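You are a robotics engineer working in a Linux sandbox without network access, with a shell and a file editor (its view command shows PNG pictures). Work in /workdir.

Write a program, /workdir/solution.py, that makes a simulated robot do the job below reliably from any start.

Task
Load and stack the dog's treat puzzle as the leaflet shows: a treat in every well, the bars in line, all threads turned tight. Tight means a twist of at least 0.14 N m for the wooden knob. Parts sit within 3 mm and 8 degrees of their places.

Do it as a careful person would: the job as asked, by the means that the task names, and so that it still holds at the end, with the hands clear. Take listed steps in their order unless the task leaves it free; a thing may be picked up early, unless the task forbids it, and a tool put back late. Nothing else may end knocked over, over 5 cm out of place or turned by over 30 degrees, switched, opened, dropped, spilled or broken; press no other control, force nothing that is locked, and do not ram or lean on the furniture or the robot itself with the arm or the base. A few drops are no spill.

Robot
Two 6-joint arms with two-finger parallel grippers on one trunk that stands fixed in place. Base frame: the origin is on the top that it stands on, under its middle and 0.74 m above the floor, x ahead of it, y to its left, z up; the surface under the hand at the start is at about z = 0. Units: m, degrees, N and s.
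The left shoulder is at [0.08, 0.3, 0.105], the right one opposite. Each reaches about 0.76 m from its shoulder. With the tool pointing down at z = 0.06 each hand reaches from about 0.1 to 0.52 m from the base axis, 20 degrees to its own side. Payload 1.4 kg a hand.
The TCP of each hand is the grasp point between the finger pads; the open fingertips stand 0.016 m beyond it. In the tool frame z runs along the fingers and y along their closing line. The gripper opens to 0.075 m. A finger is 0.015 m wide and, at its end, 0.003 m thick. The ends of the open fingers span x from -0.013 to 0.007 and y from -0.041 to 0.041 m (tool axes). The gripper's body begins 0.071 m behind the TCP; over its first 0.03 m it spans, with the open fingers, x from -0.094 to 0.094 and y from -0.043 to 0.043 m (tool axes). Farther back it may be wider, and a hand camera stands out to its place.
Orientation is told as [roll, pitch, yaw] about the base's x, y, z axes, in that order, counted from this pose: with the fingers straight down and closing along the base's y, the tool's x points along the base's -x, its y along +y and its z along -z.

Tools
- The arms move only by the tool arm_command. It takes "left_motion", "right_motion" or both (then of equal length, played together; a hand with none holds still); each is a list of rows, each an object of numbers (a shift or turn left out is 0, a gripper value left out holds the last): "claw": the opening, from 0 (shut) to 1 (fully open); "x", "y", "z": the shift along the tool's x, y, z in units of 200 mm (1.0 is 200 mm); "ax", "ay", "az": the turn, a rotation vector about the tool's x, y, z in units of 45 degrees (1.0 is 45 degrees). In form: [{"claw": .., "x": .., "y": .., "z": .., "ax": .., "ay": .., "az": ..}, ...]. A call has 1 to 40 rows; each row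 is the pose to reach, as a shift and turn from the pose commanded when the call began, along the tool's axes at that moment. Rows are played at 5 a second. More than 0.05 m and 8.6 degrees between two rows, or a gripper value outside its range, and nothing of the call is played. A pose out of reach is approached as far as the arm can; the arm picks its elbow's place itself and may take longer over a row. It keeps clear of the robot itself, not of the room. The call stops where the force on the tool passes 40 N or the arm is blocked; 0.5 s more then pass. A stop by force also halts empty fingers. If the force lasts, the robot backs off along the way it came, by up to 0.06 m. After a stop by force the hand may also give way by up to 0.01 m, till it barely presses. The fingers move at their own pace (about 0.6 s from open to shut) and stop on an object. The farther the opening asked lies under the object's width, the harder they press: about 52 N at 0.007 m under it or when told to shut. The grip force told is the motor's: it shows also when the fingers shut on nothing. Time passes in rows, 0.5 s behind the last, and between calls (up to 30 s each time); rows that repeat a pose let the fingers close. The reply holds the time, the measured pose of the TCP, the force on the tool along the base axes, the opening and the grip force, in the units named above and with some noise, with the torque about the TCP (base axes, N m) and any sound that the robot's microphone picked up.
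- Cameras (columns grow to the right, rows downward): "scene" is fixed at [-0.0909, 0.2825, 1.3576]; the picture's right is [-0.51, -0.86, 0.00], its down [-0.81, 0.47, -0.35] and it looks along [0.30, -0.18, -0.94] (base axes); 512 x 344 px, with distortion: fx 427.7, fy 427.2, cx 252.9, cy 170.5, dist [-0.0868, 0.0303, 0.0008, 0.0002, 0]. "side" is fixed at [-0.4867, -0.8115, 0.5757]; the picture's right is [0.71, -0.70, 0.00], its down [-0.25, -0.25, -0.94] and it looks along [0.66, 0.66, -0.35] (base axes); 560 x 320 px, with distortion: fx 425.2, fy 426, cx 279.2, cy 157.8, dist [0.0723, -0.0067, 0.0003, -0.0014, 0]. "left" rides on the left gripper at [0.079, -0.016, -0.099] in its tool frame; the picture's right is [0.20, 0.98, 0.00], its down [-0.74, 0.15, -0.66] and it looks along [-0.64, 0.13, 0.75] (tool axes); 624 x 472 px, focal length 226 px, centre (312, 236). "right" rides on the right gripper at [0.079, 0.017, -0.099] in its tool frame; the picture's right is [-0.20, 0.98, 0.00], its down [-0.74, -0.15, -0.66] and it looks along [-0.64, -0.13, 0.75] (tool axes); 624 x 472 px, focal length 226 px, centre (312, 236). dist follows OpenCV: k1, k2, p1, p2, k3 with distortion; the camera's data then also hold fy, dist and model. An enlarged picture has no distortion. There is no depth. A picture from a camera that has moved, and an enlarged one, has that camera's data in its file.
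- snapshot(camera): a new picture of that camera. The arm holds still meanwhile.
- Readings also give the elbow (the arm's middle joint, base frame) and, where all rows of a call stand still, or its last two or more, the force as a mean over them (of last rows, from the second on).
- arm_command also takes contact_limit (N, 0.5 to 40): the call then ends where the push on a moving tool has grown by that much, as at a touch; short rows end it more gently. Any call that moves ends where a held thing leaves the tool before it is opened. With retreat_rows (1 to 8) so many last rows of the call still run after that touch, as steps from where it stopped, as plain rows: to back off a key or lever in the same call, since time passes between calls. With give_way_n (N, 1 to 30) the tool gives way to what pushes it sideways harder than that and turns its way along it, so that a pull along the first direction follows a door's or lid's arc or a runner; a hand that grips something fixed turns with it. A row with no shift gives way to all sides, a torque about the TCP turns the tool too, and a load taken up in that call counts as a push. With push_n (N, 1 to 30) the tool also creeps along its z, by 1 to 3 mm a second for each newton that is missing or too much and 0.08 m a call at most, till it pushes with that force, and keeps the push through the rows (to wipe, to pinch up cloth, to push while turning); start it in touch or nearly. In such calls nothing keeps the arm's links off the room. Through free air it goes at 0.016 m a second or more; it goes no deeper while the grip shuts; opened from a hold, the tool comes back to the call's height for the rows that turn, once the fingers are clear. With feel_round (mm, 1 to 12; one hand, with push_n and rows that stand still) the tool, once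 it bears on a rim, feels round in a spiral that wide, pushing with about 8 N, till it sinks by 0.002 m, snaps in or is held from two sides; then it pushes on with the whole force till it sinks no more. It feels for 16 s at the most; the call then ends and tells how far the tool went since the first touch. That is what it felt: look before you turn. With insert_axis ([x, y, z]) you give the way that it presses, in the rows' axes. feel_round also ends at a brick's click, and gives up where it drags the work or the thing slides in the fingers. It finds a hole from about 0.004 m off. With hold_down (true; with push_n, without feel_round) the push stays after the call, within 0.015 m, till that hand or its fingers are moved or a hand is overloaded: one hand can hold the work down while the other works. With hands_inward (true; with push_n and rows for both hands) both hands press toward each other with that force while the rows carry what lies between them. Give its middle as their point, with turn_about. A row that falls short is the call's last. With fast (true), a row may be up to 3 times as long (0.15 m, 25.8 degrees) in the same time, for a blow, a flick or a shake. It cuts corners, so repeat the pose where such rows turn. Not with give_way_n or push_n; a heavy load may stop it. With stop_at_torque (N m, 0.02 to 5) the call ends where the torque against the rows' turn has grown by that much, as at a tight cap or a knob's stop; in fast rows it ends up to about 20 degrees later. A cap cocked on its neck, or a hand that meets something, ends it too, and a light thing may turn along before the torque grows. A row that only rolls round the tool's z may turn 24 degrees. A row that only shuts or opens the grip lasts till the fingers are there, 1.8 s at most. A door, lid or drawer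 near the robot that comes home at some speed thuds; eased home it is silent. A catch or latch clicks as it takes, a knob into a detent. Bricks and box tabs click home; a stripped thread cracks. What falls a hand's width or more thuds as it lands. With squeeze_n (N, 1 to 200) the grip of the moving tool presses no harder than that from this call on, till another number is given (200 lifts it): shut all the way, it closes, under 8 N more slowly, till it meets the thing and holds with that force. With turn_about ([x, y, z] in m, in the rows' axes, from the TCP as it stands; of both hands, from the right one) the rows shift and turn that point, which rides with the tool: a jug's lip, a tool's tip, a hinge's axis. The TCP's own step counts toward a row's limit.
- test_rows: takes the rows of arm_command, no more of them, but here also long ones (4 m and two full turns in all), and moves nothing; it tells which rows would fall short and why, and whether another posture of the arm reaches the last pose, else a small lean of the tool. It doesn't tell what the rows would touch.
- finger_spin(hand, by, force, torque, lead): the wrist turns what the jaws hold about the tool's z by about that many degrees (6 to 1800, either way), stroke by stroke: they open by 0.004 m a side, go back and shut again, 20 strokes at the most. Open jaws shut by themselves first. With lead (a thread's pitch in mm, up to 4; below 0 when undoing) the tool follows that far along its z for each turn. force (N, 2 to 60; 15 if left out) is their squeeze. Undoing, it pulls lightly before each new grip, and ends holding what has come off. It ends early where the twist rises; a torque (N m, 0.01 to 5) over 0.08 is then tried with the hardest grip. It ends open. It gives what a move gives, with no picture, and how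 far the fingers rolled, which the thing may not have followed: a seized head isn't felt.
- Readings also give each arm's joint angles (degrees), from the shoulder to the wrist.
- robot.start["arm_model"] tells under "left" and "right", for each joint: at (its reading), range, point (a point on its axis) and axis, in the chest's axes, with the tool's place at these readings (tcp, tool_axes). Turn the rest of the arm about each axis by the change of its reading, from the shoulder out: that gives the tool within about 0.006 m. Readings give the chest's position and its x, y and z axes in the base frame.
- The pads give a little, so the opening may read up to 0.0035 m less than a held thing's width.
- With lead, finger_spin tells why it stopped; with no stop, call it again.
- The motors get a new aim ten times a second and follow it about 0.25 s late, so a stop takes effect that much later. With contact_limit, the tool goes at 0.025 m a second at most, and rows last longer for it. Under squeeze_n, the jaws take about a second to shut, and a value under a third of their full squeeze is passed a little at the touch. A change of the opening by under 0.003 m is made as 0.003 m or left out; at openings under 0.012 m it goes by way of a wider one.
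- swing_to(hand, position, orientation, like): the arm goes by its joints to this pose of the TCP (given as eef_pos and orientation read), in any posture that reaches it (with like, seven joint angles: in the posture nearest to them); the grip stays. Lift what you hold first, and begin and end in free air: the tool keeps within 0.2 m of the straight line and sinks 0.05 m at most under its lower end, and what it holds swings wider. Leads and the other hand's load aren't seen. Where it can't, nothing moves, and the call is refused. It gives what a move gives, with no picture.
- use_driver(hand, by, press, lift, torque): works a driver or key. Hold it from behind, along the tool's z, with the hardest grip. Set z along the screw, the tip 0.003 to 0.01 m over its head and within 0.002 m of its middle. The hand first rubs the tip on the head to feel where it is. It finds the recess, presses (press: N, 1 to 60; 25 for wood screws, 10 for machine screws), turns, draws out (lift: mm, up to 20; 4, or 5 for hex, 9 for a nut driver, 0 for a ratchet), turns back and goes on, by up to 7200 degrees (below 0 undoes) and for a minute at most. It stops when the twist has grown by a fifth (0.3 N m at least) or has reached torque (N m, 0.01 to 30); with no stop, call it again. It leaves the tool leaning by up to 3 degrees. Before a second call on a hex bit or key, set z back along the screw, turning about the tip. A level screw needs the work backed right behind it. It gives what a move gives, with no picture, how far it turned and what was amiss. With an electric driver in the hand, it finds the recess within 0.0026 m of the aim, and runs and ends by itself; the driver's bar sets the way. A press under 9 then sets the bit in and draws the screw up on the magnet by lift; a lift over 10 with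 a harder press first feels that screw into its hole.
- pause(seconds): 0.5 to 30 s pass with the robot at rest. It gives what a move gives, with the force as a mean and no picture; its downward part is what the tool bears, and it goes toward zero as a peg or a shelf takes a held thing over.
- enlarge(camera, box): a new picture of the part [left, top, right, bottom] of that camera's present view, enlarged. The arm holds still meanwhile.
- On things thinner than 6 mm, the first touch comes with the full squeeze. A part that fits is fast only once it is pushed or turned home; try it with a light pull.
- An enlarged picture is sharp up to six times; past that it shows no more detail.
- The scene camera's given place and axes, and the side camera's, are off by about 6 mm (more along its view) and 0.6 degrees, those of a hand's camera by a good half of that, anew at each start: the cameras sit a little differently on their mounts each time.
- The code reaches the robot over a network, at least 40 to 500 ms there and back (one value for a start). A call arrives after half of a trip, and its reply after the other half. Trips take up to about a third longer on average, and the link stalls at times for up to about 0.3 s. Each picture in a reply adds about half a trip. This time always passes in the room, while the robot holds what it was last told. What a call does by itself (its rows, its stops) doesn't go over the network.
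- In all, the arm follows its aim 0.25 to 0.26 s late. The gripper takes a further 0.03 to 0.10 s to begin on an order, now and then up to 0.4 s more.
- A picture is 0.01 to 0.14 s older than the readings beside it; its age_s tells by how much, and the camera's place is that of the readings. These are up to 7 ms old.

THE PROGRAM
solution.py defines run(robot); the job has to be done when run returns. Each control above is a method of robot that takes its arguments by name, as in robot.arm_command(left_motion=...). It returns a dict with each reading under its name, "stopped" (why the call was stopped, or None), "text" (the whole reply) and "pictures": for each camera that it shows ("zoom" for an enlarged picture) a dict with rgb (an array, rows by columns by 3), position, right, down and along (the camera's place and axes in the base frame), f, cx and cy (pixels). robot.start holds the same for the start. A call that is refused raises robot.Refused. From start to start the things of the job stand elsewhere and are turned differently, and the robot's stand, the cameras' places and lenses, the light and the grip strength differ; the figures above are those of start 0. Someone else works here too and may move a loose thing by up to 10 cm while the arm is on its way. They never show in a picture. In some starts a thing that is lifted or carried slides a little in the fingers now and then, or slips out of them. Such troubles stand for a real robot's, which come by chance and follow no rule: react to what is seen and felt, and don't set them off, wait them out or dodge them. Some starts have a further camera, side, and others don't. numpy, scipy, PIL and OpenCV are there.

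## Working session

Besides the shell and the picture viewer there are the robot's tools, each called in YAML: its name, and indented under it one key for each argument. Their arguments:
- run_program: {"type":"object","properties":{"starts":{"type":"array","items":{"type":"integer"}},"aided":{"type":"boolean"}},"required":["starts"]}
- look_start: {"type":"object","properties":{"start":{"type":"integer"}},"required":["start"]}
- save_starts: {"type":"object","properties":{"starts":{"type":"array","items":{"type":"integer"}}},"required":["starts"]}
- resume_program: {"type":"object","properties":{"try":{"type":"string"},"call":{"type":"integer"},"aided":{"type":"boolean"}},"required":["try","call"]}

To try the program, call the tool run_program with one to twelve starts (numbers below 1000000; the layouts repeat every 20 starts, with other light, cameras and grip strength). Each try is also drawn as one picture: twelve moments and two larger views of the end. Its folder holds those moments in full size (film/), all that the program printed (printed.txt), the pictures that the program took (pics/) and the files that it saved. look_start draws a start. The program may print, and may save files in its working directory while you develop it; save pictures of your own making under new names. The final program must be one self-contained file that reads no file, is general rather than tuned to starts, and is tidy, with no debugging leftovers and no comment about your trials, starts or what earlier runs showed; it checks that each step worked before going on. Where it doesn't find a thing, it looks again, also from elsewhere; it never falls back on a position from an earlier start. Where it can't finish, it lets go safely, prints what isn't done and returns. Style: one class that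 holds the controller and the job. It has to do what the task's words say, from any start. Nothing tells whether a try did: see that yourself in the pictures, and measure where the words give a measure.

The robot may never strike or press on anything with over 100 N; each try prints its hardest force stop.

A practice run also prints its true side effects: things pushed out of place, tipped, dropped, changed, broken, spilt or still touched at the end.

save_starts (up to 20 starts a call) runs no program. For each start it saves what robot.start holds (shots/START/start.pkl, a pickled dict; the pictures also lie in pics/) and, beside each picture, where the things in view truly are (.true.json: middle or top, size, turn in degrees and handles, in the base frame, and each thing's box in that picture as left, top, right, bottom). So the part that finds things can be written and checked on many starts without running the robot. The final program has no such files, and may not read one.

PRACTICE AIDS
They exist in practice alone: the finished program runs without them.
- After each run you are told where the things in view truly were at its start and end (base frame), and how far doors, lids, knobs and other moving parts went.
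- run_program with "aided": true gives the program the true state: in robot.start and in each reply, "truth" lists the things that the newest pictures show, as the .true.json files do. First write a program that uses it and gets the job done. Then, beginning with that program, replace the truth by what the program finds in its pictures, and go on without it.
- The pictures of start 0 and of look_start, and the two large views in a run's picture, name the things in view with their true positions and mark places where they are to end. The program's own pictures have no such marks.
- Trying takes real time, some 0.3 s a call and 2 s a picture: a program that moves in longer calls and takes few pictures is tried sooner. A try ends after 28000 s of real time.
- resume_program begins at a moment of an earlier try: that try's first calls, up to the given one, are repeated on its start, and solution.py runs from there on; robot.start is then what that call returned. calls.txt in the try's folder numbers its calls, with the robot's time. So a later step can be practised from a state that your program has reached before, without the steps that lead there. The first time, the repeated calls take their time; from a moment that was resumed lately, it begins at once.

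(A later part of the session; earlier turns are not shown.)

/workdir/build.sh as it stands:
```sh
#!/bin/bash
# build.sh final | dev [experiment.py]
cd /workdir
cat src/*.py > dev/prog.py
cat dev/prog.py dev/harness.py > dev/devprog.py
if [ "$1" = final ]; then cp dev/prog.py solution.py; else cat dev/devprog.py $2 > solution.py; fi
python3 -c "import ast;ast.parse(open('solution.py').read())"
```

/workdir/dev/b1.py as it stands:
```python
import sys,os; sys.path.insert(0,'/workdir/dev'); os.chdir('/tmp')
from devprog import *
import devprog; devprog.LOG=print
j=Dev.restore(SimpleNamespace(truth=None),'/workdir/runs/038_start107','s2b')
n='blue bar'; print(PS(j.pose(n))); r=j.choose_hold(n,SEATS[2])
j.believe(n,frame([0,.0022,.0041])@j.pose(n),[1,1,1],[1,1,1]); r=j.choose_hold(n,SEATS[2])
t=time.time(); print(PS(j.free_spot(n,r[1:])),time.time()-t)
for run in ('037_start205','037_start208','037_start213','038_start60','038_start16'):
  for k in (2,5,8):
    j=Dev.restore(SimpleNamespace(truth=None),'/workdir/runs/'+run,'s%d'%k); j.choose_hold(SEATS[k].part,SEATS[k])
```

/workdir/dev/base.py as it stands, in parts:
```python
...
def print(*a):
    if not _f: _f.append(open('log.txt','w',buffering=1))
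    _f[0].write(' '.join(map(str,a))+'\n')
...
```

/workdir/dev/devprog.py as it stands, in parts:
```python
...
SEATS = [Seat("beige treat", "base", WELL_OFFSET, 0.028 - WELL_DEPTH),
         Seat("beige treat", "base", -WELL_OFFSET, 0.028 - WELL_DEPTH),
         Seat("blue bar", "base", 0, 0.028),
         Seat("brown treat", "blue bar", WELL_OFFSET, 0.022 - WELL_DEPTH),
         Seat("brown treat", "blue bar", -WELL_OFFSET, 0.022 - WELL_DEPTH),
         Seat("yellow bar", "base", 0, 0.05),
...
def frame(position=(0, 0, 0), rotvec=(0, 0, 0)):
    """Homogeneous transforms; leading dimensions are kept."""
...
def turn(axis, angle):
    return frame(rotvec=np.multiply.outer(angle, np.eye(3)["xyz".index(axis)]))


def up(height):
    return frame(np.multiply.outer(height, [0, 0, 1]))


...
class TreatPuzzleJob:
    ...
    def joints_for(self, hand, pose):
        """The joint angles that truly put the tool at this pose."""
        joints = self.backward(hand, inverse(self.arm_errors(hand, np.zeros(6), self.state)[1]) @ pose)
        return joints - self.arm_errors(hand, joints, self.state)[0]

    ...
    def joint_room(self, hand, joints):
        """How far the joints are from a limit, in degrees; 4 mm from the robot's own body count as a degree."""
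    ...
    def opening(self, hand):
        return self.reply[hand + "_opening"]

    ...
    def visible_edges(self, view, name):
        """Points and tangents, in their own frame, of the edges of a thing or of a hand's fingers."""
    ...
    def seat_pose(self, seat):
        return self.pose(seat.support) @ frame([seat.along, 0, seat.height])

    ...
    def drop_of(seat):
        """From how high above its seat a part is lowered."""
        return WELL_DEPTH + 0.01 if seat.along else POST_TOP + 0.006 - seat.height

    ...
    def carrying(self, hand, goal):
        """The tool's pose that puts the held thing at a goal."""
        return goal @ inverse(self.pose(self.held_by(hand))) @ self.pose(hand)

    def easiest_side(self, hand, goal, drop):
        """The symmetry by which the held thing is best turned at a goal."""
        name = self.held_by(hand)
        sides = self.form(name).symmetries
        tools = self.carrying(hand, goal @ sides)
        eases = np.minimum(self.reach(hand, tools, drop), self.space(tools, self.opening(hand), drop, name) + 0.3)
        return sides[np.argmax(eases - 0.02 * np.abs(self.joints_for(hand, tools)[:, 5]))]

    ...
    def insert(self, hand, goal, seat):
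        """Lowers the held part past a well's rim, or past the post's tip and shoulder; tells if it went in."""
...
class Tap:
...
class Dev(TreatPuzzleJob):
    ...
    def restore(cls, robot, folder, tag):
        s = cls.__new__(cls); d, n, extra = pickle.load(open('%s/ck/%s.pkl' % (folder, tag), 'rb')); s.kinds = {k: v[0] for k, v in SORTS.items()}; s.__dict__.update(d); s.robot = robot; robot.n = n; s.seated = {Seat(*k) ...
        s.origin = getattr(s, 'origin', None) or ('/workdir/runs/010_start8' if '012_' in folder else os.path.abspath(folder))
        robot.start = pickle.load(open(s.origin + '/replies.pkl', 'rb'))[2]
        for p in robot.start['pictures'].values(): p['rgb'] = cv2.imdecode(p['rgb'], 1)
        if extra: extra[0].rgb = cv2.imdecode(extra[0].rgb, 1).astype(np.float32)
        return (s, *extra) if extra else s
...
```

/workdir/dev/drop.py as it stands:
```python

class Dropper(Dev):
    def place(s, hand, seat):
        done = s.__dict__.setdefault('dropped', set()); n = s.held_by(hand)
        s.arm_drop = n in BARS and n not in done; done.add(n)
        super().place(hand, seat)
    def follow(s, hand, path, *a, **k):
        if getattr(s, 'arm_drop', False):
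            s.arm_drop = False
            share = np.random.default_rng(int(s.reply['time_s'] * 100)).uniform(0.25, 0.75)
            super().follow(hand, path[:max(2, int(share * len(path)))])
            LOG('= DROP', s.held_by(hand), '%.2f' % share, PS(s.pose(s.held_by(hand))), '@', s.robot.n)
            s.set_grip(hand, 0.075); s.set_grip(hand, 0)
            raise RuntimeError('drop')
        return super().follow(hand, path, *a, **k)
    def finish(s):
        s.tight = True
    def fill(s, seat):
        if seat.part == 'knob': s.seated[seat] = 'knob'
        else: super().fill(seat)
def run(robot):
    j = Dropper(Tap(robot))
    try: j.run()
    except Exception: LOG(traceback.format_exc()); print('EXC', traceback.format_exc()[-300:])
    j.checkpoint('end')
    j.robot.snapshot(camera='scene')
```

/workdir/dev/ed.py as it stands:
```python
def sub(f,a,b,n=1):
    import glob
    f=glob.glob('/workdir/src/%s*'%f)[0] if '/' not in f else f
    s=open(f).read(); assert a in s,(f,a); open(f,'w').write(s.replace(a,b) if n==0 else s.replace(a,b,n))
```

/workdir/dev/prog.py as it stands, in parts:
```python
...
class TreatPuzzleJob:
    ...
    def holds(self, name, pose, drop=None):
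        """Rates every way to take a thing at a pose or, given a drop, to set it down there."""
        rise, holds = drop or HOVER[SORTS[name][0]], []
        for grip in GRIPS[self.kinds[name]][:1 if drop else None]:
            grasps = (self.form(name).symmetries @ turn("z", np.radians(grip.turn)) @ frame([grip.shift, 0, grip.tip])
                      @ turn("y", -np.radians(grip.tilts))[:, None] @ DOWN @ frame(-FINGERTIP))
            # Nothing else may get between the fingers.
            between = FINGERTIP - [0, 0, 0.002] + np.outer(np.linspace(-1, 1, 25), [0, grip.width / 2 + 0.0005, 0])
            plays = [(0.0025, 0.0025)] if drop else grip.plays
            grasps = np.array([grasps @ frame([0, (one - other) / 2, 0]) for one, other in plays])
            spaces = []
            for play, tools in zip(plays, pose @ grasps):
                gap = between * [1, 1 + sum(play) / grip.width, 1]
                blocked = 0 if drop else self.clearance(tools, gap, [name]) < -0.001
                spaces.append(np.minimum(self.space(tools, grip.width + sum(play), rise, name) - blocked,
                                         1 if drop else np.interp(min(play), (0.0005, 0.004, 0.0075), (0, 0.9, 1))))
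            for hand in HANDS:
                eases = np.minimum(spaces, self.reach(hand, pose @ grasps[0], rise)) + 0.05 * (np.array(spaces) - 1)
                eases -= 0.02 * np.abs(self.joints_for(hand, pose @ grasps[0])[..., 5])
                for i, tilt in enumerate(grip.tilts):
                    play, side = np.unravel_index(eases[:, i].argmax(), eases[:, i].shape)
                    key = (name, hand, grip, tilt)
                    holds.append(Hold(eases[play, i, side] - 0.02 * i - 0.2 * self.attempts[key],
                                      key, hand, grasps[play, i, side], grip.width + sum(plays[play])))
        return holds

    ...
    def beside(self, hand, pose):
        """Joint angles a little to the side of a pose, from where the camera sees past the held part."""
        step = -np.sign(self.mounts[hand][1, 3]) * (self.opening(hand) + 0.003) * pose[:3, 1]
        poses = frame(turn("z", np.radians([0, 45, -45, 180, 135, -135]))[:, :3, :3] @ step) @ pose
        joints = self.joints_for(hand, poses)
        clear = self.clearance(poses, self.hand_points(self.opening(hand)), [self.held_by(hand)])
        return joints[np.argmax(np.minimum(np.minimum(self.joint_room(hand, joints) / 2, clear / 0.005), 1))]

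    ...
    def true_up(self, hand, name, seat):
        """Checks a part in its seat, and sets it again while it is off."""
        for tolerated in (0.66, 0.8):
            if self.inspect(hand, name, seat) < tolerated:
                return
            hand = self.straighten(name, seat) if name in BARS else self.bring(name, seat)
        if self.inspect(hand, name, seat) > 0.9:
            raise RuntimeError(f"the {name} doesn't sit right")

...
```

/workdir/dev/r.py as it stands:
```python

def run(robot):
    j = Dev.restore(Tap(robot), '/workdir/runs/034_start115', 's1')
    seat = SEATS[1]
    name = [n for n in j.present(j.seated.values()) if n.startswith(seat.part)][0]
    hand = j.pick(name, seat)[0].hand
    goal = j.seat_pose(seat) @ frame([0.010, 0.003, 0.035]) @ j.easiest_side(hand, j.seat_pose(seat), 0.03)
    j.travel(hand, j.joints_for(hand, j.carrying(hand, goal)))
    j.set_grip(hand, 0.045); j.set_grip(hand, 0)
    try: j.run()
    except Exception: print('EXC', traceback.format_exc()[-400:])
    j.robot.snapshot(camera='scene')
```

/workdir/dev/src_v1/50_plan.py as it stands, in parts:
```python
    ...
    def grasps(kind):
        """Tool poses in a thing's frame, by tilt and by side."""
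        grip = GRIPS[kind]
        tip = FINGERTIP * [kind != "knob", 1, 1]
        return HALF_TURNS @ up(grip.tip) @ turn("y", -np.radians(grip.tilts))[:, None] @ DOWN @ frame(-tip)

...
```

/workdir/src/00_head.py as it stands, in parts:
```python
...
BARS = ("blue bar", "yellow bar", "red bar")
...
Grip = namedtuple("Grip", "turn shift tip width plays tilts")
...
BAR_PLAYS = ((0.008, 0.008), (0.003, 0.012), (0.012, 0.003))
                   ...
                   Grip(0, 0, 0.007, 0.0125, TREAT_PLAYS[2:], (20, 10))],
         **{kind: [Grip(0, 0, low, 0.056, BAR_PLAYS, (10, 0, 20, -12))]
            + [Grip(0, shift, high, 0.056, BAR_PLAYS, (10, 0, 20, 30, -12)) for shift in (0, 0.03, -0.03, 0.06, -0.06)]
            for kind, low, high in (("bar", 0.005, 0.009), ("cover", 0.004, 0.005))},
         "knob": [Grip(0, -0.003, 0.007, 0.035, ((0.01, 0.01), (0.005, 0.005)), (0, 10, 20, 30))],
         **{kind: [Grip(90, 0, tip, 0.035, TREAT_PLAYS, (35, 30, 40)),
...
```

```bash
cd /workdir && cat > dev/b2.py <<'E'
import sys,os; sys.path.insert(0,'/workdir/dev'); os.chdir('/tmp')
from devprog import *
import devprog; devprog.LOG=lambda *a:0
for run,tag,k in (('037_start213','f179',5),('037_start213','f090',2),('037_start213','f232',8),('038_start60','f095',2),('038_start60','f231',5),('038_start60','f367',8),('038_start114','f234',5)):
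    j,v,n=Dev.restore(SimpleNamespace(truth=None),'/workdir/runs/'+run,tag)
    hand=v.camera; seat=SEATS[k]; drop=j.drop_of(seat); side=j.easiest_side(hand,j.seat_pose(seat),drop)
    pose=j.carrying(hand,up(drop+.004)@j.seat_pose(seat)@side)
    w=j.robot.start['pictures'][hand]; v.focal=w['f']; v.centre=np.array([w['cx'],w['cy']]); v.size=np.array([624,472])
    print(run,tag,'sin',round(pose[2,0],2),'now',len(j.visible_edges(v,'base')))
    for f in (1,1.3,1.6,2):
        step=-np.sign(j.mounts[hand][1,3])*f*(j.opening(hand)+.003)*pose[:3,1]
        poses=frame(turn('z',np.radians([0,45,-45,180,135,-135]))[:,:3,:3]@step)@pose
        J=j.joints_for(hand,poses); room=j.joint_room(hand,J); out=[]
        for q,r in zip(J,room):
            j.arms[hand].joints=q; out.append('%4d/%3.0f'%(len(j.visible_edges(v,'base')),r))
        print('  ',f,*out)
E
python3 dev/b2.py
```

```text
037_start213 f179 sin -0.5 now 20
   1   66/-22   56/-22   28/-22   12/ 16   10/ 12    9/ 15
   1.3   78/-22   61/-22   29/-22   36/ 19   24/ 13   11/ 17
   1.6   82/-22   64/-22   37/-22   73/ 20   23/ 13   49/ 19
   2   80/-22   76/-22   48/-22   56/ 22   38/ 13   56/ 22
037_start213 f090 sin -0.5 now 37
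   1   80/-22   88/-22   30/-22   27/ 16   10/ 11    9/ 14
   1.3   94/-22   93/-22   29/-22   63/ 18   20/ 12   12/ 16
   1.6  101/-22   99/-22   39/-22  109/ 20   24/ 12   53/ 18
   2  118/-22  115/-22   52/-22  129/ 22   80/ 12   66/ 21
037_start213 f232 sin -0.5 now 34
   1   70/-23   61/-23   29/-23   22/ 17    9/ 12    0/ 15
   1.3   56/-23   56/-23   38/-23   42/ 19   23/ 13   15/ 17
   1.6   41/-23   55/-23   42/-23   42/ 20   38/ 13   41/ 19
   2   40/-23   46/-23   51/-23   44/ 22   45/ 13   41/ 22
038_start60 f095 sin -0.5 now 20
   1  104/-11  101/ -8   68/  0   16/ 11    7/  6    6/ 14
   1.3  118/-22  131/-16  103/ -4   43/ 12   12/  5    9/ 16
   1.6  135/-22  140/-22   98/-22   88/ 13   14/  5   43/ 18
   2  147/-22  150/-22   77/-22  108/ 14   21/  4   34/ 21
038_start60 f231 sin -0.5 now 7
   1   77/ -8   70/ -6   65/  2    8/ 12    6/  7    6/ 15
   1.3   75/-22   89/-13   67/ -2   26/ 13   11/  7    8/ 17
   1.6   76/-22   91/-22   54/-22   51/ 14   10/  6   35/ 19
   2   75/-22  105/-22   25/-22   46/ 15   12/  5   24/ 22
038_start60 f367 sin -0.34 now 40
   1   71/-13   57/ -5   65/ -2   37/ 12   12/  9    5/ 13
   1.3   41/-23   80/-11   61/-16   41/ 14   12/  9   25/ 14
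   1.6   41/-23   72/-23   60/-23   41/ 14   14/  9   40/ 16
   2   41/-23   57/-23   22/-23   42/ 15   19/  8   37/ 18
038_start114 f234 sin -0.34 now 51
   1   82/  2   60/  7   67/  3   66/ 19   14/ 17   11/ 18
   1.3   81/-14   84/  4   73/-13   82/ 20   43/ 17   46/ 19
   1.6   78/-22  100/  1   72/-22   84/ 21   47/ 17   71/ 20
   2   78/-22  125/ -4   68/-22   81/ 23   55/ 17   77/ 21
```

```bash
cd /workdir && python3 - <<'E'
import sys; sys.path.insert(0,'dev')
from ed import sub
sub('00','''         **{kind: [Grip(0, 0, low, 0.056, BAR_PLAYS, (10, 0, 20, -12))]
            + [Grip(0, shift, high, 0.056, BAR_PLAYS, (10, 0, 20, 30, -12)) for shift in (0, 0.03, -0.03, 0.06, -0.06)]
            for kind, low, high in (("bar", 0.005, 0.009), ("cover", 0.004, 0.005))},
''','''         **{kind: [Grip(0, shift, high if shift else low, 0.056, BAR_PLAYS, (10, 0, 20, 30, -12))
                   for shift in (0, 0.015, -0.015, 0.035, -0.035, 0.06, -0.06)]
            for kind, low, high in (("bar", 0.005, 0.008), ("cover", 0.004, 0.005))},
''')
sub('50','''        poses = frame(turn("z", np.radians([0, 45, -45, 180, 135, -135]))[:, :3, :3] @ step) @ pose
''','''        steps = turn("z", np.radians([0, 45, -45]))[:, :3, :3] @ step
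        # The camera sits off centre, so a step the other way has to be longer.
        poses = frame(np.vstack([steps, -1.7 * steps])) @ pose
''')
sub('50','''eases -= 0.02 * np.abs(self.joints_for(hand, pose @ grasps[0])[..., 5])
''','''eases -= 0.02 * np.abs(self.joints_for(hand, pose @ grasps[0])[..., 5]) + 5 * abs(grip.shift)
''')
E
./build.sh dev dev/drop.py && python3 dev/b1.py && cat dev/drop.py > dev/r.py && cat >> dev/r.py <<'E'
def run(robot):
    j = Dropper.restore(Tap(robot), '/workdir/runs/038_start107', 'wb')
    try: j.run()
    except Exception: print('EXC', traceback.format_exc()[-400:])
    j.robot.snapshot(camera='scene')
E
./build.sh dev dev/r.py
```

```text
[346.  235.1   4.3] [17.1  1.7]
  plan blue bar 0.24 left ease 0.42 turn 0/0.035 tilt 0 op 0.071 left ease 0.97 turn 0/0 tilt 10 op 0.061 0.4s
  plan blue bar 0.29 left ease 0.80 turn 0/0.035 tilt 0 op 0.072 left ease 0.97 turn 0/0 tilt 10 op 0.061 0.4s
> free_spot blue bar @ 77 t 146.6
[200. 130.   0.] [ 0. 60.] 0.060117244720458984
  plan blue bar 1.07 left ease 0.98 turn 0/0 tilt 10 op 0.072 0.4s
  plan yellow bar 1.07 left ease 0.97 turn 0/0 tilt 10 op 0.072 0.3s
  plan red bar 1.06 left ease 0.96 turn 0/0 tilt 0 op 0.072 0.3s
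  plan blue bar 1.07 left ease 0.97 turn 0/0 tilt 10 op 0.072 0.4s
  plan yellow bar 1.07 left ease 0.97 turn 0/0 tilt 10 op 0.072 0.3s
  plan red bar 0.47 left ease 0.41 turn 0/0 tilt -12 op 0.072 0.3s
  plan blue bar 0.80 left ease 0.82 turn 0/0 tilt 30 op 0.072 0.4s
  plan yellow bar 0.80 left ease 0.85 turn 0/0 tilt 30 op 0.072 0.3s
  plan red bar 0.52 left ease 0.47 turn 0/0 tilt 30 op 0.071 0.3s
  plan blue bar 1.03 left ease 0.93 turn 0/0 tilt 20 op 0.072 0.4s
  plan yellow bar 1.02 left ease 0.93 turn 0/0 tilt 20 op 0.072 0.3s
  plan red bar 0.67 left ease 0.60 turn 0/0 tilt 10 op 0.071 0.3s
  plan blue bar 1.07 left ease 0.97 turn 0/0 tilt 10 op 0.072 0.4s
  plan yellow bar 1.07 left ease 0.97 turn 0/0 tilt 10 op 0.072 0.3s
  plan red bar 0.59 left ease 0.52 turn 0/0 tilt -12 op 0.071 0.3s
```

resume_program:
  try: "038_start107"
  call: 68
  aided: true

```text
start 107: the program ran to its end; ended at 559 s after 212 calls; force stops 0; side effects: none; picture: runs/039_start107/film.png
truly, at the start (base frame, m): treat puzzle base middle [0.317, 0.083, 0.049], turned 58.0 degrees; beige dog treat middle [0.356, -0.179, 0.011], turned 95.0 degrees; beige dog treat middle [0.255, -0.256, 0.011], turned 53.0 degrees; blue treat bar middle [0.33, 0.38, 0.015], turned -90.0 degrees; brown dog treat middle [0.238, -0.159, 0.011], turned -105.0 degrees; brown dog treat middle [0.277, -0.17, 0.011], turned 88.0 degrees; yellow treat bar middle [0.415, 0.38, 0.015], turned -90.0 degrees; green dog treat middle [0.314, -0.12, 0.011], turned 81.0 degrees; green dog treat middle [0.364, -0.266, 0.011], turned -30.0 degrees; red cover bar middle [0.245, 0.38, 0.011], turned -90.0 degrees; wooden knob middle [0.399, -0.191, 0.02], turned 88.0 degrees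; puzzle parts tray middle [0.33, 0.38, 0.007], turned -90.0 degrees; dog treat tray middle [0.317, -0.188, 0.007], turned -92.0 degrees; leaflet middle [0.582, 0.068, 0.133], turned -90.0 degrees; lemon bar middle [0.545, -0.375, -0.179], turned -92.0 degrees; cooling tray middle [0.545, -0.33, -0.188], turned -90.0 degrees
truly, at the end (base frame, m): treat puzzle base middle [0.317, 0.083, 0.049], turned 58.0 degrees; beige dog treat middle [0.281, 0.027, 0.018], turned -121.0 degrees; beige dog treat middle [0.354, 0.142, 0.018], turned 60.0 degrees; blue treat bar middle [0.317, 0.083, 0.039], turned 58.0 degrees; brown dog treat middle [0.281, 0.026, 0.04], turned -121.0 degrees; brown dog treat middle [0.352, 0.14, 0.04], turned -121.0 degrees; yellow treat bar middle [0.317, 0.083, 0.061], turned 58.0 degrees; green dog treat middle [0.353, 0.14, 0.062], turned -121.0 degrees; green dog treat middle [0.282, 0.026, 0.062], turned 59.0 degrees; red cover bar middle [0.317, 0.082, 0.079], turned 58.0 degrees; wooden knob middle [0.399, -0.191, 0.02], turned 88.0 degrees; puzzle parts tray middle [0.33, 0.38, 0.007], turned -90.0 degrees
Setback: the fingers don't get down around the blue bar
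Setback: drop
Setback: the left arm didn't finish its move (stopped in row 6 (left hand): the held thing left the tool; the commanded pose is now the measured one)
Setback: drop
The puzzle is loaded, in line and tight.
```

```bash
cd /workdir && f=runs/039_start107/log.txt; n=$(grep -n "TROUBLE" $f | head -1 | cut -d: -f1); sed -n "$((n-20)),$((n+62))p" $f | grep -v "checkpoint\|leaflet\| s .*tray\|^>" | sed 's/  */ /g; s/\[ /[/g' | cut -c1-150
```

```text
 see 73 s base 345 q=0.87 [316.2 81. -0.1] [0.1 58.4] moved [0.3 -0. 0. ] vs truth [-0.8 -2. 0.4] yaw 0.4 tilt 0
 see 74 s yellow bar 231 q=0.93 [414.8 377.8 4. ] [0. 90.1] moved [0.1 -0. 0.1] vs truth [-0.2 -2.2 0. ] yaw 0.1 tilt 0
 see 75 s red bar 110 q=1.00 [244.8 378.2 4. ] [0. 90.] moved [0.1 0. -0. ] vs truth [-0.2 -1.8 0. ] yaw -0.0 tilt 0
 enter blue bar bar scene 1.23 [346. 230. 0.] [0. 2.]vs truth [0. -4. -8.] yaw 0.0 tilt 17
 see 77 s blue bar 245 q=0.98 [345.9 235.1 4.3] [17.1 1.7] moved [-0.1 5.1 4.4] vs truth [-0.3 -2.1 -4.2] yaw -0.3 tilt 17
 plan blue bar 0.24 left ease 0.42 turn 0/0.035 tilt 0 op 0.071 left ease 0.97 turn 0/0 tilt 10 op 0.061 0.4s
 plan blue bar 0.24 left ease 0.42 turn 0/0.035 tilt 0 op 0.071 left ease 0.97 turn 0/0 tilt 10 op 0.061 0.4s
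 plan blue bar 0.24 left ease 0.42 turn 0/0.035 tilt 0 op 0.071 left ease 0.97 turn 0/0 tilt 10 op 0.061 0.4s
 mv 78 l 19 [383.4 233.4 64.5] err [-0. -1.1 1.5] [-0.3 -0.1 -0.3] F [-3.2, 2.5, -1.7] op 0.0714
 see 79 l blue bar 133 q=0.93 [345.3 235.7 8.7] [17.3 1.7] moved [-0.6 0.7 4.7] vs truth [-0.7 -1.6 0.2] yaw -0.3 tilt 17
 see 79 l parts tray 43 q=0.96 [327.2 378.3 -0. ] [0. -0.2] moved [-0.2 0.1 0. ] vs truth [-2.8 -1.7 -0. ] yaw 89.8 tilt 0
 mv 80 l 3 [383.3 233.8 58.4] err [-0.7 -0.4 0.5] [-0.2 -0.2 -0.3] F [1.0, -0.6, 0.6] op 0.0714
 mv 81 l 6 [383.2 233.8 33.4] err [-0.3 -0.8 13. ] [-0.3 -0.4 -0.2] F [4.0, -2.3, 10.5] op 0.0711
= TROUBLE the fingers don't get down around the blue bar @ 81 ['fill', 'fill', 'bring', 'pick', 'take']
 mv 82 l 5 [382.9 233.1 76.4] err [-0.6 0.1 -5.2] [0.2 0.6 -0.1] F [-1.2, 0.1, -1.9] op 0.0714
 mv 83 l 19 [34.8 522.6 163.1] err [-1.1 -0.3 -1.9] [-0.3 0.3 0.2] F [1.0, 1.8, 2.8] op 0.0714
 see 86 s base 341 q=0.89 [316.1 81. -0.1] [0. 58.4] moved [0. -0. 0.] vs truth [-0.9 -2.1 0.4] yaw 0.4 tilt 0
 see 87 s blue bar 246 q=0.97 [345.1 235.8 8.6] [17.4 1.2] moved [-0.2 0.2 -0.1] vs truth [-0.9 -2.5 0.1] yaw 0.2 tilt 17
 see 88 s yellow bar 238 q=0.91 [414.7 377.8 4. ] [0. 90.1] moved [-0. -0. 0.1] vs truth [-0.3 -2.2 0. ] yaw 0.1 tilt 0
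 see 89 s red bar 110 q=1.00 [244.6 378.2 4. ] [0. 90.] moved [-0. 0. -0.] vs truth [-0.4 -1.8 0. ] yaw -0.0 tilt 0
 plan blue bar 0.28 left ease 0.69 turn 0/0.06 tilt 10 op 0.072 left ease 0.97 turn 0/0 tilt 10 op 0.061 0.4s
 plan blue bar 0.28 left ease 0.69 turn 0/0.06 tilt 10 op 0.072 left ease 0.97 turn 0/0 tilt 10 op 0.061 0.4s
 plan blue bar 0.28 left ease 0.69 turn 0/0.06 tilt 10 op 0.072 left ease 0.97 turn 0/0 tilt 10 op 0.061 0.4s
 mv 91 l 20 [405.2 229.8 67.4] err [0.6 -1. -1.6] [-0.2 0.3 0. ] F [0.9, 0.6, 1.9] op 0.0714
 see 92 l blue bar 117 q=0.98 [346.2 235.8 8.6] [17.4 1.4] moved [1.2 -0.1 -0.2] vs truth [0.2 -2.5 0.1] yaw 0.4 tilt 17
 mv 93 l 3 [406.3 230. 57.3] err [-0.6 -0.1 -2.2] [0.2 0.3 -0.2] F [0.1, -0.9, 1.7] op 0.0714
 mv 94 l 6 [406.3 230. 32.3] err [0.2 -0.3 -0.2] [0.1 0.2 -0.1] F [-0.4, -1.3, 1.9] op 0.0714
 grip 95 l 0 -> 0.0556 52.0
 mv 96 l 5 [406.2 229.5 56.4] err [0.8 -0.4 -3.2] [0. 0. -0.] F [-0.1, 1.5, -3.7] op 0.0556
 mv 97 l 30 [149.6 57.8 49.1] err [-0.8 -0.6 -0.5] [-0.4 0.2 0. ] F [0.4, -0.7, 0.8] op 0.0556
 mv 98 l 9 T [149.6 57.8 21.7] err [-0.1 0.5 2.3] [0.1 0.1 0.1] F [-0.2, 1.6, 3.8] op 0.0556
 grip 99 l 0.0716 -> 0.0714 0.1
 mv 100 l 5 [148.9 58.2 54.1] err [-0.3 0.3 -0.9] [0.4 0.2 -0.1] F [-1.4, 0.1, -2.3] op 0.0714
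 plan blue bar 1.07 left ease 0.98 turn 0/0 tilt 10 op 0.072 0.3s
 plan blue bar 1.07 left ease 0.98 turn 0/0 tilt 10 op 0.072 0.3s
 mv 101 l 4 [179.7 110.4 56.3] err [-0.4 0. -0.2] [0.1 -0.2 0.1] F [-0.1, -2.5, 0.6] op 0.0714
 see 102 l blue bar 185 q=1.00 [179.7 110.6 0. ] [0.1 -120.4] moved [-0.3 0.1 0.3] vs truth [0.7 -2.4 0. ] yaw -0.4 tilt 0
 mv 103 l 3 [179.7 110.5 46.3] err [0.1 0.6 0.1] [0. -0.3 0.3] F [-1.2, -0.7, 0.9] op 0.0714
 mv 104 l 6 [179.7 110.5 21.3] err [-0.1 -0.2 0.5] [-0.2 0.1 -0.2] F [-0.6, -0.2, 0.7] op 0.0714
 grip 105 l 0 -> 0.0556 51.9
 mv 106 l 5 [179.7 110.6 45.9] err [-0.6 1. -2.2] [0.6 0.4 -0. ] F [-1.0, -0.5, -2.6] op 0.0556
 mv 107 l 15 [373. 93.8 130.6] err [0.3 0. 0.7] [-0.1 -0.3 0.1] F [2.4, -2.7, 0.4] op 0.0556
 see 108 l blue bar 178 q=0.95 [373.1 93.5 110.1] [0.1 -121.3] moved [-0.5 -0.7 0.5] vs truth [0.1 -2.5 0.1] yaw -0.3 tilt 0
 see 109 l base 79 q=0.99 [316.7 80.6 -0.1] [0. 58.4] moved [1.3 -0.2 -0.1] vs truth [-0.3 -2.4 0.4] yaw 0.4 tilt 0
 mv 110 l 7 [317.1 80.9 126.2] err [-0. 0.4 -2.9] [0.1 0.5 -0.3] F [3.3, -1.1, -0.1] op 0.0556
 mv 111 l 1 [317.8 81.5 125.5] err [0.3 -0.5 -1. ] [0. 0.1 -0. ] F [1.7, -1.1, -1.3] op 0.0556
 mv 112 l 1 [316.9 80.9 124.3] err [-1.1 0.2 -0.3] [0.1 0.4 -0. ] F [-0.5, 0.6, -2.0] op 0.0556
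 mv 113 l 1 [316.9 80.9 124.1] err [0.1 -0.6 -0.2] [-0.2 0. 0. ] F [-0.2, -0.5, -1.8] op 0.0556
 mv 114 l 5 T [316.9 80.9 112.7] err [0.3 -0.5 0.4] [0. 0.1 -0.1] F [3.1, -1.7, 0.9] op 0.0556
 mv 115 l 6 T [316.9 80.9 99.7] err [-0.6 -0.1 -0.2] [-0.1 0.1 0. ] F [2.8, -2.2, 0.3] op 0.0556
 mv 116 l 16 T [316.9 80.9 46.7] err [0.3 0.2 2.3] [0.1 0.2 0.1] F [0.1, -0.2, 2.2] op 0.0556
 grip 117 l 0.0716 -> 0.0717 0.0
 mv 118 l 9 [318. 80.7 125.3] err [0. -0.4 -0.6] [0.1 0.2 -0.2] F [-0.9, -0.3, -1.5] op 0.0717
 mv 119 l 16 [315.6 103.5 127.4] err [0.5 -0.4 0. ] [-0. -0. 0.] F [-2.4, 1.4, -1.3] op 0.0745
 see 120 l blue bar 211 q=0.98 [316. 81.1 28. ] [0.1 -121.5] moved [-1.4 0.4 0.2] vs truth [-1. -1.9 -0. ] yaw 0.5 tilt 0
 see 120 l base 211 q=0.61 [316.5 80.8 -0.1] [0. 58.4] moved [-0.1 0.4 -0. ] vs truth [-0.5 -2.2 0.4] yaw 0.4 tilt 0
= seated blue bar [0.5 0.1 0.1] @ 120
 plan brown treat 1 0.80 right ease 0.73 turn 0/0 tilt 20 op 0.025 0.3s
```

```bash
cd /workdir && python3 - <<'E'
import sys; sys.path.insert(0,'dev')
from ed import sub
sub('70','for tolerated in (0.66, 0.8):','for tolerated in (0.6, 0.75):')
s=open('dev/drop.py').read()
s=s.replace("s.arm_drop = n in BARS and n not in done","s.arm_drop = (n == 'knob' or np.random.default_rng(int(s.reply['time_s'] * 100)).random() < 0.34) and n not in done")
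s=s.replace("uniform(0.25, 0.75)","uniform(0.2, 0.7)")
s=s[:s.index("    def finish")]+s[s.index("def run(robot)"):]
open('dev/drop2.py','w').write(s)
E
./build.sh dev dev/drop2.py
```

```text
(no output)
```

run_program:
  starts: [213,120,17,84,143,139,208,202]
  aided: true

```text
start 213: the program ran to its end; ended at 977 s after 386 calls; force stops 0; side effects: none; picture: runs/040_start213/film.png
truly, at the start (base frame, m): treat puzzle base middle [0.403, -0.006, 0.049], turned -106.0 degrees; beige dog treat middle [0.41, -0.205, 0.011], turned -64.0 degrees; beige dog treat middle [0.296, -0.321, 0.011], turned -95.0 degrees; blue treat bar middle [0.38, 0.28, 0.015], turned -90.0 degrees; brown dog treat middle [0.275, -0.228, 0.011], turned 126.0 degrees; brown dog treat middle [0.348, -0.325, 0.011], turned -86.0 degrees; yellow treat bar middle [0.465, 0.28, 0.015], turned -90.0 degrees; green dog treat middle [0.348, -0.229, 0.011], turned -95.0 degrees; green dog treat middle [0.424, -0.351, 0.011], turned 14.0 degrees; red cover bar middle [0.295, 0.28, 0.011], turned -90.0 degrees; wooden knob middle [0.452, -0.275, 0.02], turned 90.0 degrees; puzzle parts tray middle [0.38, 0.28, 0.007], turned -90.0 degrees; dog treat tray middle [0.37, -0.275, 0.007], turned -90.0 degrees; leaflet middle [0.623, -0.086, 0.133], turned -91.0 degrees
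truly, at the end (base frame, m): treat puzzle base middle [0.403, -0.006, 0.049], turned -106.0 degrees; beige dog treat middle [0.423, 0.061, 0.018], turned 74.0 degrees; beige dog treat middle [0.385, -0.071, 0.018], turned -106.0 degrees; blue treat bar middle [0.403, -0.006, 0.039], turned -106.0 degrees; brown dog treat middle [0.385, -0.071, 0.04], turned -106.0 degrees; brown dog treat middle [0.422, 0.059, 0.04], turned 74.0 degrees; yellow treat bar middle [0.404, -0.005, 0.061], turned -106.0 degrees; green dog treat middle [0.385, -0.07, 0.062], turned -106.0 degrees; green dog treat middle [0.424, 0.06, 0.062], turned 74.0 degrees; red cover bar middle [0.403, -0.005, 0.079], turned 74.0 degrees; wooden knob middle [0.403, -0.006, 0.103], turned 172.0 degrees; dog treat tray middle [0.37, -0.275, 0.007], turned -90.0 degrees
Setback: drop
Setback: drop
Setback: drop
Setback: drop
The puzzle is loaded, in line and tight.

start 120: the program ran to its end; ended at 1298 s after 475 calls; force stops 0; side effects: none; picture: runs/040_start120/film.png
truly, at the start (base frame, m): treat puzzle base middle [0.418, 0.101, 0.049], turned 71.0 degrees; beige dog treat middle [0.438, -0.123, 0.011], turned 59.0 degrees; beige dog treat middle [0.284, -0.226, 0.011], turned 173.0 degrees; blue treat bar middle [0.38, 0.38, 0.015], turned -90.0 degrees; brown dog treat middle [0.342, -0.178, 0.011], turned -154.0 degrees; brown dog treat middle [0.303, -0.294, 0.007], turned 94.0 degrees; yellow treat bar middle [0.465, 0.38, 0.015], turned -90.0 degrees; green dog treat middle [0.348, -0.129, 0.011], turned -95.0 degrees; green dog treat middle [0.37, -0.26, 0.011], turned 173.0 degrees; red cover bar middle [0.295, 0.38, 0.011], turned -90.0 degrees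; wooden knob middle [0.452, -0.175, 0.02], turned 90.0 degrees; puzzle parts tray middle [0.38, 0.38, 0.007], turned -90.0 degrees; dog treat tray middle [0.37, -0.175, 0.007], turned -90.0 degrees; leaflet middle [0.642, 0.096, 0.133], turned -90.0 degrees
truly, at the end (base frame, m): treat puzzle base middle [0.418, 0.101, 0.049], turned 71.0 degrees; beige dog treat middle [0.441, 0.166, 0.018], turned -109.0 degrees; beige dog treat middle [0.396, 0.039, 0.018], turned -109.0 degrees; blue treat bar middle [0.417, 0.102, 0.039], turned 71.0 degrees; brown dog treat middle [0.395, 0.038, 0.04], turned -109.0 degrees; brown dog treat middle [0.441, 0.167, 0.04], turned -109.0 degrees; yellow treat bar middle [0.417, 0.102, 0.061], turned 71.0 degrees; green dog treat middle [0.396, 0.037, 0.062], turned -109.0 degrees; green dog treat middle [0.441, 0.166, 0.062], turned 71.0 degrees; red cover bar middle [0.418, 0.101, 0.079], turned 71.0 degrees; wooden knob middle [0.418, 0.101, 0.103], turned 98.0 degrees; puzzle parts tray middle [0.38, 0.38, 0.007], turned -90.0 degrees
Setback: drop
Setback: the right arm didn't finish its move (stopped in row 17 (right hand): the held thing left the tool; the commanded pose is now the measured one)
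Setback: drop
Setback: drop
Setback: drop
The puzzle is loaded, in line and tight.

start 17: the program ran to its end; ended at 1052 s after 433 calls; force stops 0; side effects: none; picture: runs/040_start17/film.png
truly, at the start (base frame, m): treat puzzle base middle [0.28, -0.028, 0.049], turned 167.0 degrees; beige dog treat middle [0.245, -0.223, 0.011], turned 86.0 degrees; beige dog treat middle [0.309, -0.271, 0.011], turned 137.0 degrees; blue treat bar middle [0.33, 0.28, 0.015], turned -90.0 degrees; brown dog treat middle [0.36, -0.319, 0.011], turned -129.0 degrees; brown dog treat middle [0.242, -0.392, 0.007], turned 21.0 degrees; yellow treat bar middle [0.415, 0.28, 0.015], turned -90.0 degrees; green dog treat middle [0.248, -0.305, 0.011], turned 173.0 degrees; green dog treat middle [0.308, -0.321, 0.011], turned 35.0 degrees; red cover bar middle [0.245, 0.28, 0.011], turned -90.0 degrees; wooden knob middle [0.406, -0.259, 0.02], turned 94.0 degrees; puzzle parts tray middle [0.33, 0.28, 0.007], turned -90.0 degrees; dog treat tray middle [0.325, -0.265, 0.007], turned -86.0 degrees; leaflet middle [0.584, 0.093, 0.133], turned -88.0 degrees
truly, at the end (base frame, m): treat puzzle base middle [0.28, -0.028, 0.049], turned 167.0 degrees; beige dog treat middle [0.348, -0.042, 0.018], turned -12.0 degrees; beige dog treat middle [0.214, -0.014, 0.018], turned 168.0 degrees; blue treat bar middle [0.28, -0.028, 0.039], turned -13.0 degrees; brown dog treat middle [0.215, -0.013, 0.04], turned 168.0 degrees; brown dog treat middle [0.346, -0.043, 0.04], turned -14.0 degrees; yellow treat bar middle [0.28, -0.027, 0.061], turned -13.0 degrees; green dog treat middle [0.347, -0.043, 0.062], turned 168.0 degrees; green dog treat middle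 [0.213, -0.013, 0.062], turned -12.0 degrees; red cover bar middle [0.28, -0.028, 0.079], turned -13.0 degrees; wooden knob middle [0.28, -0.028, 0.103], turned 77.0 degrees; dog treat tray middle [0.325, -0.265, 0.007], turned -86.0 degrees; puzzle parts tray middle [0.33, 0.28, 0.007], turned -90.0 degrees
Setback: drop
Setback: drop
Setback: drop
Setback: drop
The puzzle is loaded, in line and tight.

start 84: the program ran to its end; ended at 1051 s after 397 calls; force stops 0; side effects: none; picture: runs/040_start84/film.png
truly, at the start (base frame, m): treat puzzle base middle [0.335, 0.091, 0.049], turned 174.0 degrees; beige dog treat middle [0.307, -0.148, 0.011], turned -143.0 degrees; beige dog treat middle [0.226, -0.2, 0.011], turned -63.0 degrees; blue treat bar middle [0.33, 0.33, 0.015], turned -90.0 degrees; brown dog treat middle [0.349, -0.289, 0.011], turned 53.0 degrees; brown dog treat middle [0.334, -0.214, 0.011], turned 34.0 degrees; yellow treat bar middle [0.415, 0.33, 0.015], turned -90.0 degrees; green dog treat middle [0.279, -0.116, 0.011], turned -173.0 degrees; green dog treat middle [0.232, -0.344, 0.007], turned -8.0 degrees; red cover bar middle [0.245, 0.33, 0.011], turned -90.0 degrees; wooden knob middle [0.4, -0.222, 0.02], turned 78.0 degrees; puzzle parts tray middle [0.33, 0.33, 0.007], turned -90.0 degrees; dog treat tray middle [0.32, -0.205, 0.007], turned -102.0 degrees; leaflet middle [0.587, 0.039, 0.133], turned -92.0 degrees; cooling tray middle [0.545, -0.38, -0.188], turned -90.0 degrees; lemon bar middle [0.545, -0.425, -0.179], turned -92.0 degrees
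truly, at the end (base frame, m): treat puzzle base middle [0.335, 0.091, 0.049], turned 174.0 degrees; beige dog treat middle [0.402, 0.084, 0.018], turned 174.0 degrees; beige dog treat middle [0.268, 0.098, 0.018], turned 174.0 degrees; blue treat bar middle [0.335, 0.091, 0.039], turned 174.0 degrees; brown dog treat middle [0.403, 0.084, 0.04], turned -6.0 degrees; brown dog treat middle [0.267, 0.099, 0.04], turned -6.0 degrees; yellow treat bar middle [0.335, 0.09, 0.061], turned 174.0 degrees; green dog treat middle [0.403, 0.082, 0.062], turned 174.0 degrees; green dog treat middle [0.268, 0.097, 0.062], turned 173.0 degrees; red cover bar middle [0.334, 0.09, 0.079], turned 174.0 degrees; wooden knob middle [0.335, 0.091, 0.103], turned 123.0 degrees; puzzle parts tray middle [0.33, 0.33, 0.007], turned -90.0 degrees; dog treat tray middle [0.32, -0.205, 0.007], turned -102.0 degrees
Setback: drop
Setback: drop
Setback: drop
Setback: drop
The puzzle is loaded, in line and tight.

start 143: the program ran to its end; ended at 985 s after 417 calls; force stops 0; side effects: none; picture: runs/040_start143/film.png
truly, at the start (base frame, m): treat puzzle base middle [0.313, 0.054, 0.049], turned 167.0 degrees; beige dog treat middle [0.411, -0.101, 0.011], turned 75.0 degrees; beige dog treat middle [0.344, -0.214, 0.011], turned -138.0 degrees; blue treat bar middle [0.38, 0.38, 0.015], turned -90.0 degrees; brown dog treat middle [0.296, -0.125, 0.011], turned -86.0 degrees; brown dog treat middle [0.289, -0.293, 0.007], turned 172.0 degrees; yellow treat bar middle [0.465, 0.38, 0.015], turned -90.0 degrees; green dog treat middle [0.348, -0.129, 0.011], turned -95.0 degrees; green dog treat middle [0.444, -0.26, 0.011], turned -176.0 degrees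; red cover bar middle [0.295, 0.38, 0.011], turned -90.0 degrees; wooden knob middle [0.452, -0.175, 0.02], turned 90.0 degrees; puzzle parts tray middle [0.38, 0.38, 0.007], turned -90.0 degrees; dog treat tray middle [0.37, -0.175, 0.007], turned -90.0 degrees; leaflet middle [0.636, 0.026, 0.133], turned -91.0 degrees
truly, at the end (base frame, m): treat puzzle base middle [0.313, 0.053, 0.049], turned 167.0 degrees; beige dog treat middle [0.379, 0.039, 0.018], turned -13.0 degrees; beige dog treat middle [0.246, 0.068, 0.018], turned 168.0 degrees; blue treat bar middle [0.312, 0.053, 0.039], turned 167.0 degrees; brown dog treat middle [0.378, 0.037, 0.04], turned 167.0 degrees; yellow treat bar middle [0.313, 0.053, 0.061], turned 167.0 degrees; green dog treat middle [0.379, 0.037, 0.062], turned 167.0 degrees; green dog treat middle [0.247, 0.068, 0.062], turned 167.0 degrees; red cover bar middle [0.312, 0.053, 0.079], turned 167.0 degrees; wooden knob middle [0.313, 0.053, 0.103], turned 127.0 degrees; puzzle parts tray middle [0.38, 0.38, 0.007], turned -90.0 degrees
Setback: drop
Setback: drop
Setback: drop
The puzzle is loaded, in line and tight.

start 139: the program ran to its end; ended at 1084 s after 464 calls; force stops 0; side effects: none; picture: runs/040_start139/film.png
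truly, at the start (base frame, m): treat puzzle base middle [0.318, -0.024, 0.049], turned 7.0 degrees; beige dog treat middle [0.374, -0.395, 0.007], turned -77.0 degrees; beige dog treat middle [0.275, -0.298, 0.011], turned 3.0 degrees; blue treat bar middle [0.38, 0.28, 0.015], turned -90.0 degrees; brown dog treat middle [0.333, -0.235, 0.011], turned -119.0 degrees; brown dog treat middle [0.35, -0.289, 0.011], turned -82.0 degrees; yellow treat bar middle [0.465, 0.28, 0.015], turned -90.0 degrees; green dog treat middle [0.442, -0.2, 0.011], turned 69.0 degrees; green dog treat middle [0.289, -0.156, 0.007], turned -18.0 degrees; red cover bar middle [0.295, 0.28, 0.011], turned -90.0 degrees; wooden knob middle [0.452, -0.275, 0.02], turned 90.0 degrees; puzzle parts tray middle [0.38, 0.28, 0.007], turned -90.0 degrees; dog treat tray middle [0.37, -0.275, 0.007], turned -90.0 degrees; perch tray middle [0.3, 0.42, -0.188], turned -90.0 degrees; leaflet middle [0.63, -0.01, 0.133], turned -90.0 degrees; ice pop stand middle [0.595, 0.43, -0.171], turned -90.0 degrees
truly, at the end (base frame, m): treat puzzle base middle [0.318, -0.024, 0.049], turned 7.0 degrees; beige dog treat middle [0.25, -0.033, 0.018], turned 7.0 degrees; blue treat bar middle [0.319, -0.024, 0.039], turned 7.0 degrees; brown dog treat middle [0.388, -0.016, 0.04], turned -175.0 degrees; brown dog treat middle [0.252, -0.031, 0.04], turned 7.0 degrees; yellow treat bar middle [0.318, -0.024, 0.061], turned 7.0 degrees; green dog treat middle [0.251, -0.031, 0.062], turned 7.0 degrees; green dog treat middle [0.387, -0.014, 0.062], turned 7.0 degrees; red cover bar middle [0.318, -0.024, 0.079], turned 7.0 degrees; wooden knob middle [0.318, -0.024, 0.103], turned 93.0 degrees; puzzle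 parts tray middle [0.38, 0.28, 0.007], turned -90.0 degrees; dog treat tray middle [0.37, -0.275, 0.007], turned -90.0 degrees; perch tray middle [0.3, 0.42, -0.188], turned -90.0 degrees
Setback: drop
Setback: drop
Setback: the right arm didn't finish its move (stopped in row 8 (right hand): the held thing left the tool; the commanded pose is now the measured one)
Setback: the left arm didn't finish its move (stopped in row 5 (left hand): the held thing left the tool; the commanded pose is now the measured one)
Setback: the left arm didn't finish its move (stopped in row 6 (left hand): the held thing left the tool; the commanded pose is now the measured one)
Setback: drop
Setback: drop
The puzzle is loaded, in line and tight.

start 208: the program ran to its end; ended at 1159 s after 429 calls; force stops 0; side effects: none; picture: runs/040_start208/film.png
truly, at the start (base frame, m): treat puzzle base middle [0.227, 0.084, 0.049], turned -1.0 degrees; beige dog treat middle [0.343, -0.171, 0.011], turned -122.0 degrees; beige dog treat middle [0.305, -0.343, 0.007], turned 146.0 degrees; blue treat bar middle [0.28, 0.33, 0.015], turned -90.0 degrees; brown dog treat middle [0.3, -0.241, 0.011], turned 88.0 degrees; brown dog treat middle [0.245, -0.248, 0.011], turned 16.0 degrees; yellow treat bar middle [0.365, 0.33, 0.015], turned -90.0 degrees; green dog treat middle [0.248, -0.179, 0.011], turned -95.0 degrees; green dog treat middle [0.194, -0.245, 0.011], turned -60.0 degrees; red cover bar middle [0.195, 0.33, 0.011], turned -90.0 degrees; wooden knob middle [0.352, -0.225, 0.02], turned 90.0 degrees; puzzle parts tray middle [0.28, 0.33, 0.007], turned -90.0 degrees; dog treat tray middle [0.27, -0.225, 0.007], turned -90.0 degrees; leaflet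 middle [0.541, 0.034, 0.133], turned -90.0 degrees
truly, at the end (base frame, m): treat puzzle base middle [0.227, 0.084, 0.049], turned -1.0 degrees; beige dog treat middle [0.159, 0.084, 0.018], turned 178.0 degrees; beige dog treat middle [0.295, 0.082, 0.018], turned -180.0 degrees; blue treat bar middle [0.226, 0.085, 0.039], turned 179.0 degrees; brown dog treat middle [0.293, 0.083, 0.04], turned -1.0 degrees; brown dog treat middle [0.158, 0.086, 0.04], turned 179.0 degrees; yellow treat bar middle [0.226, 0.085, 0.061], turned 179.0 degrees; green dog treat middle [0.294, 0.083, 0.062], turned 179.0 degrees; green dog treat middle [0.158, 0.086, 0.062], turned -1.0 degrees; red cover bar middle [0.226, 0.084, 0.079], turned 179.0 degrees; wooden knob middle [0.227, 0.084, 0.103], turned 119.0 degrees; puzzle parts tray middle [0.28, 0.33, 0.007], turned -90.0 degrees; dog treat tray middle [0.27, -0.225, 0.007], turned -90.0 degrees
Setback: drop
Setback: drop
Setback: drop
Setback: drop
The puzzle is loaded, in line and tight.

start 202: the program ran to its end; ended at 910 s after 366 calls; force stops 0; side effects: none; picture: runs/040_start202/film.png
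truly, at the start (base frame, m): treat puzzle base middle [0.268, 0.031, 0.049], turned 18.0 degrees; beige dog treat middle [0.409, -0.313, 0.011], turned -71.0 degrees; beige dog treat middle [0.259, -0.286, 0.011], turned -93.0 degrees; blue treat bar middle [0.33, 0.33, 0.015], turned -90.0 degrees; brown dog treat middle [0.262, -0.223, 0.011], turned 125.0 degrees; brown dog treat middle [0.311, -0.288, 0.011], turned -84.0 degrees; yellow treat bar middle [0.415, 0.33, 0.015], turned -90.0 degrees; green dog treat middle [0.242, -0.106, 0.007], turned 149.0 degrees; green dog treat middle [0.363, -0.29, 0.011], turned -75.0 degrees; red cover bar middle [0.245, 0.33, 0.011], turned -90.0 degrees; wooden knob middle [0.413, -0.234, 0.02], turned 92.0 degrees; puzzle parts tray middle [0.33, 0.33, 0.007], turned -90.0 degrees; dog treat tray middle [0.331, -0.237, 0.007], turned -88.0 degrees; leaflet middle [0.58, 0.04, 0.133], turned -90.0 degrees
truly, at the end (base frame, m): treat puzzle base middle [0.268, 0.031, 0.049], turned 17.0 degrees; beige dog treat middle [0.331, 0.05, 0.018], turned 18.0 degrees; beige dog treat middle [0.203, 0.011, 0.018], turned -162.0 degrees; blue treat bar middle [0.268, 0.031, 0.039], turned -163.0 degrees; brown dog treat middle [0.203, 0.012, 0.04], turned -163.0 degrees; brown dog treat middle [0.333, 0.051, 0.04], turned 18.0 degrees; yellow treat bar middle [0.267, 0.031, 0.061], turned -163.0 degrees; green dog treat middle [0.202, 0.012, 0.062], turned -163.0 degrees; green dog treat middle [0.332, 0.051, 0.062], turned 17.0 degrees; red cover bar middle [0.268, 0.031, 0.079], turned -162.0 degrees; wooden knob middle [0.268, 0.031, 0.103], turned 140.0 degrees; puzzle parts tray middle [0.33, 0.33, 0.007], turned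 -90.0 degrees; dog treat tray middle [0.331, -0.237, 0.007], turned -88.0 degrees
Setback: the right arm didn't finish its move (stopped in row 6 (right hand): the held thing left the tool; the commanded pose is now the measured one)
Setback: drop
The puzzle is loaded, in line and tight.
```

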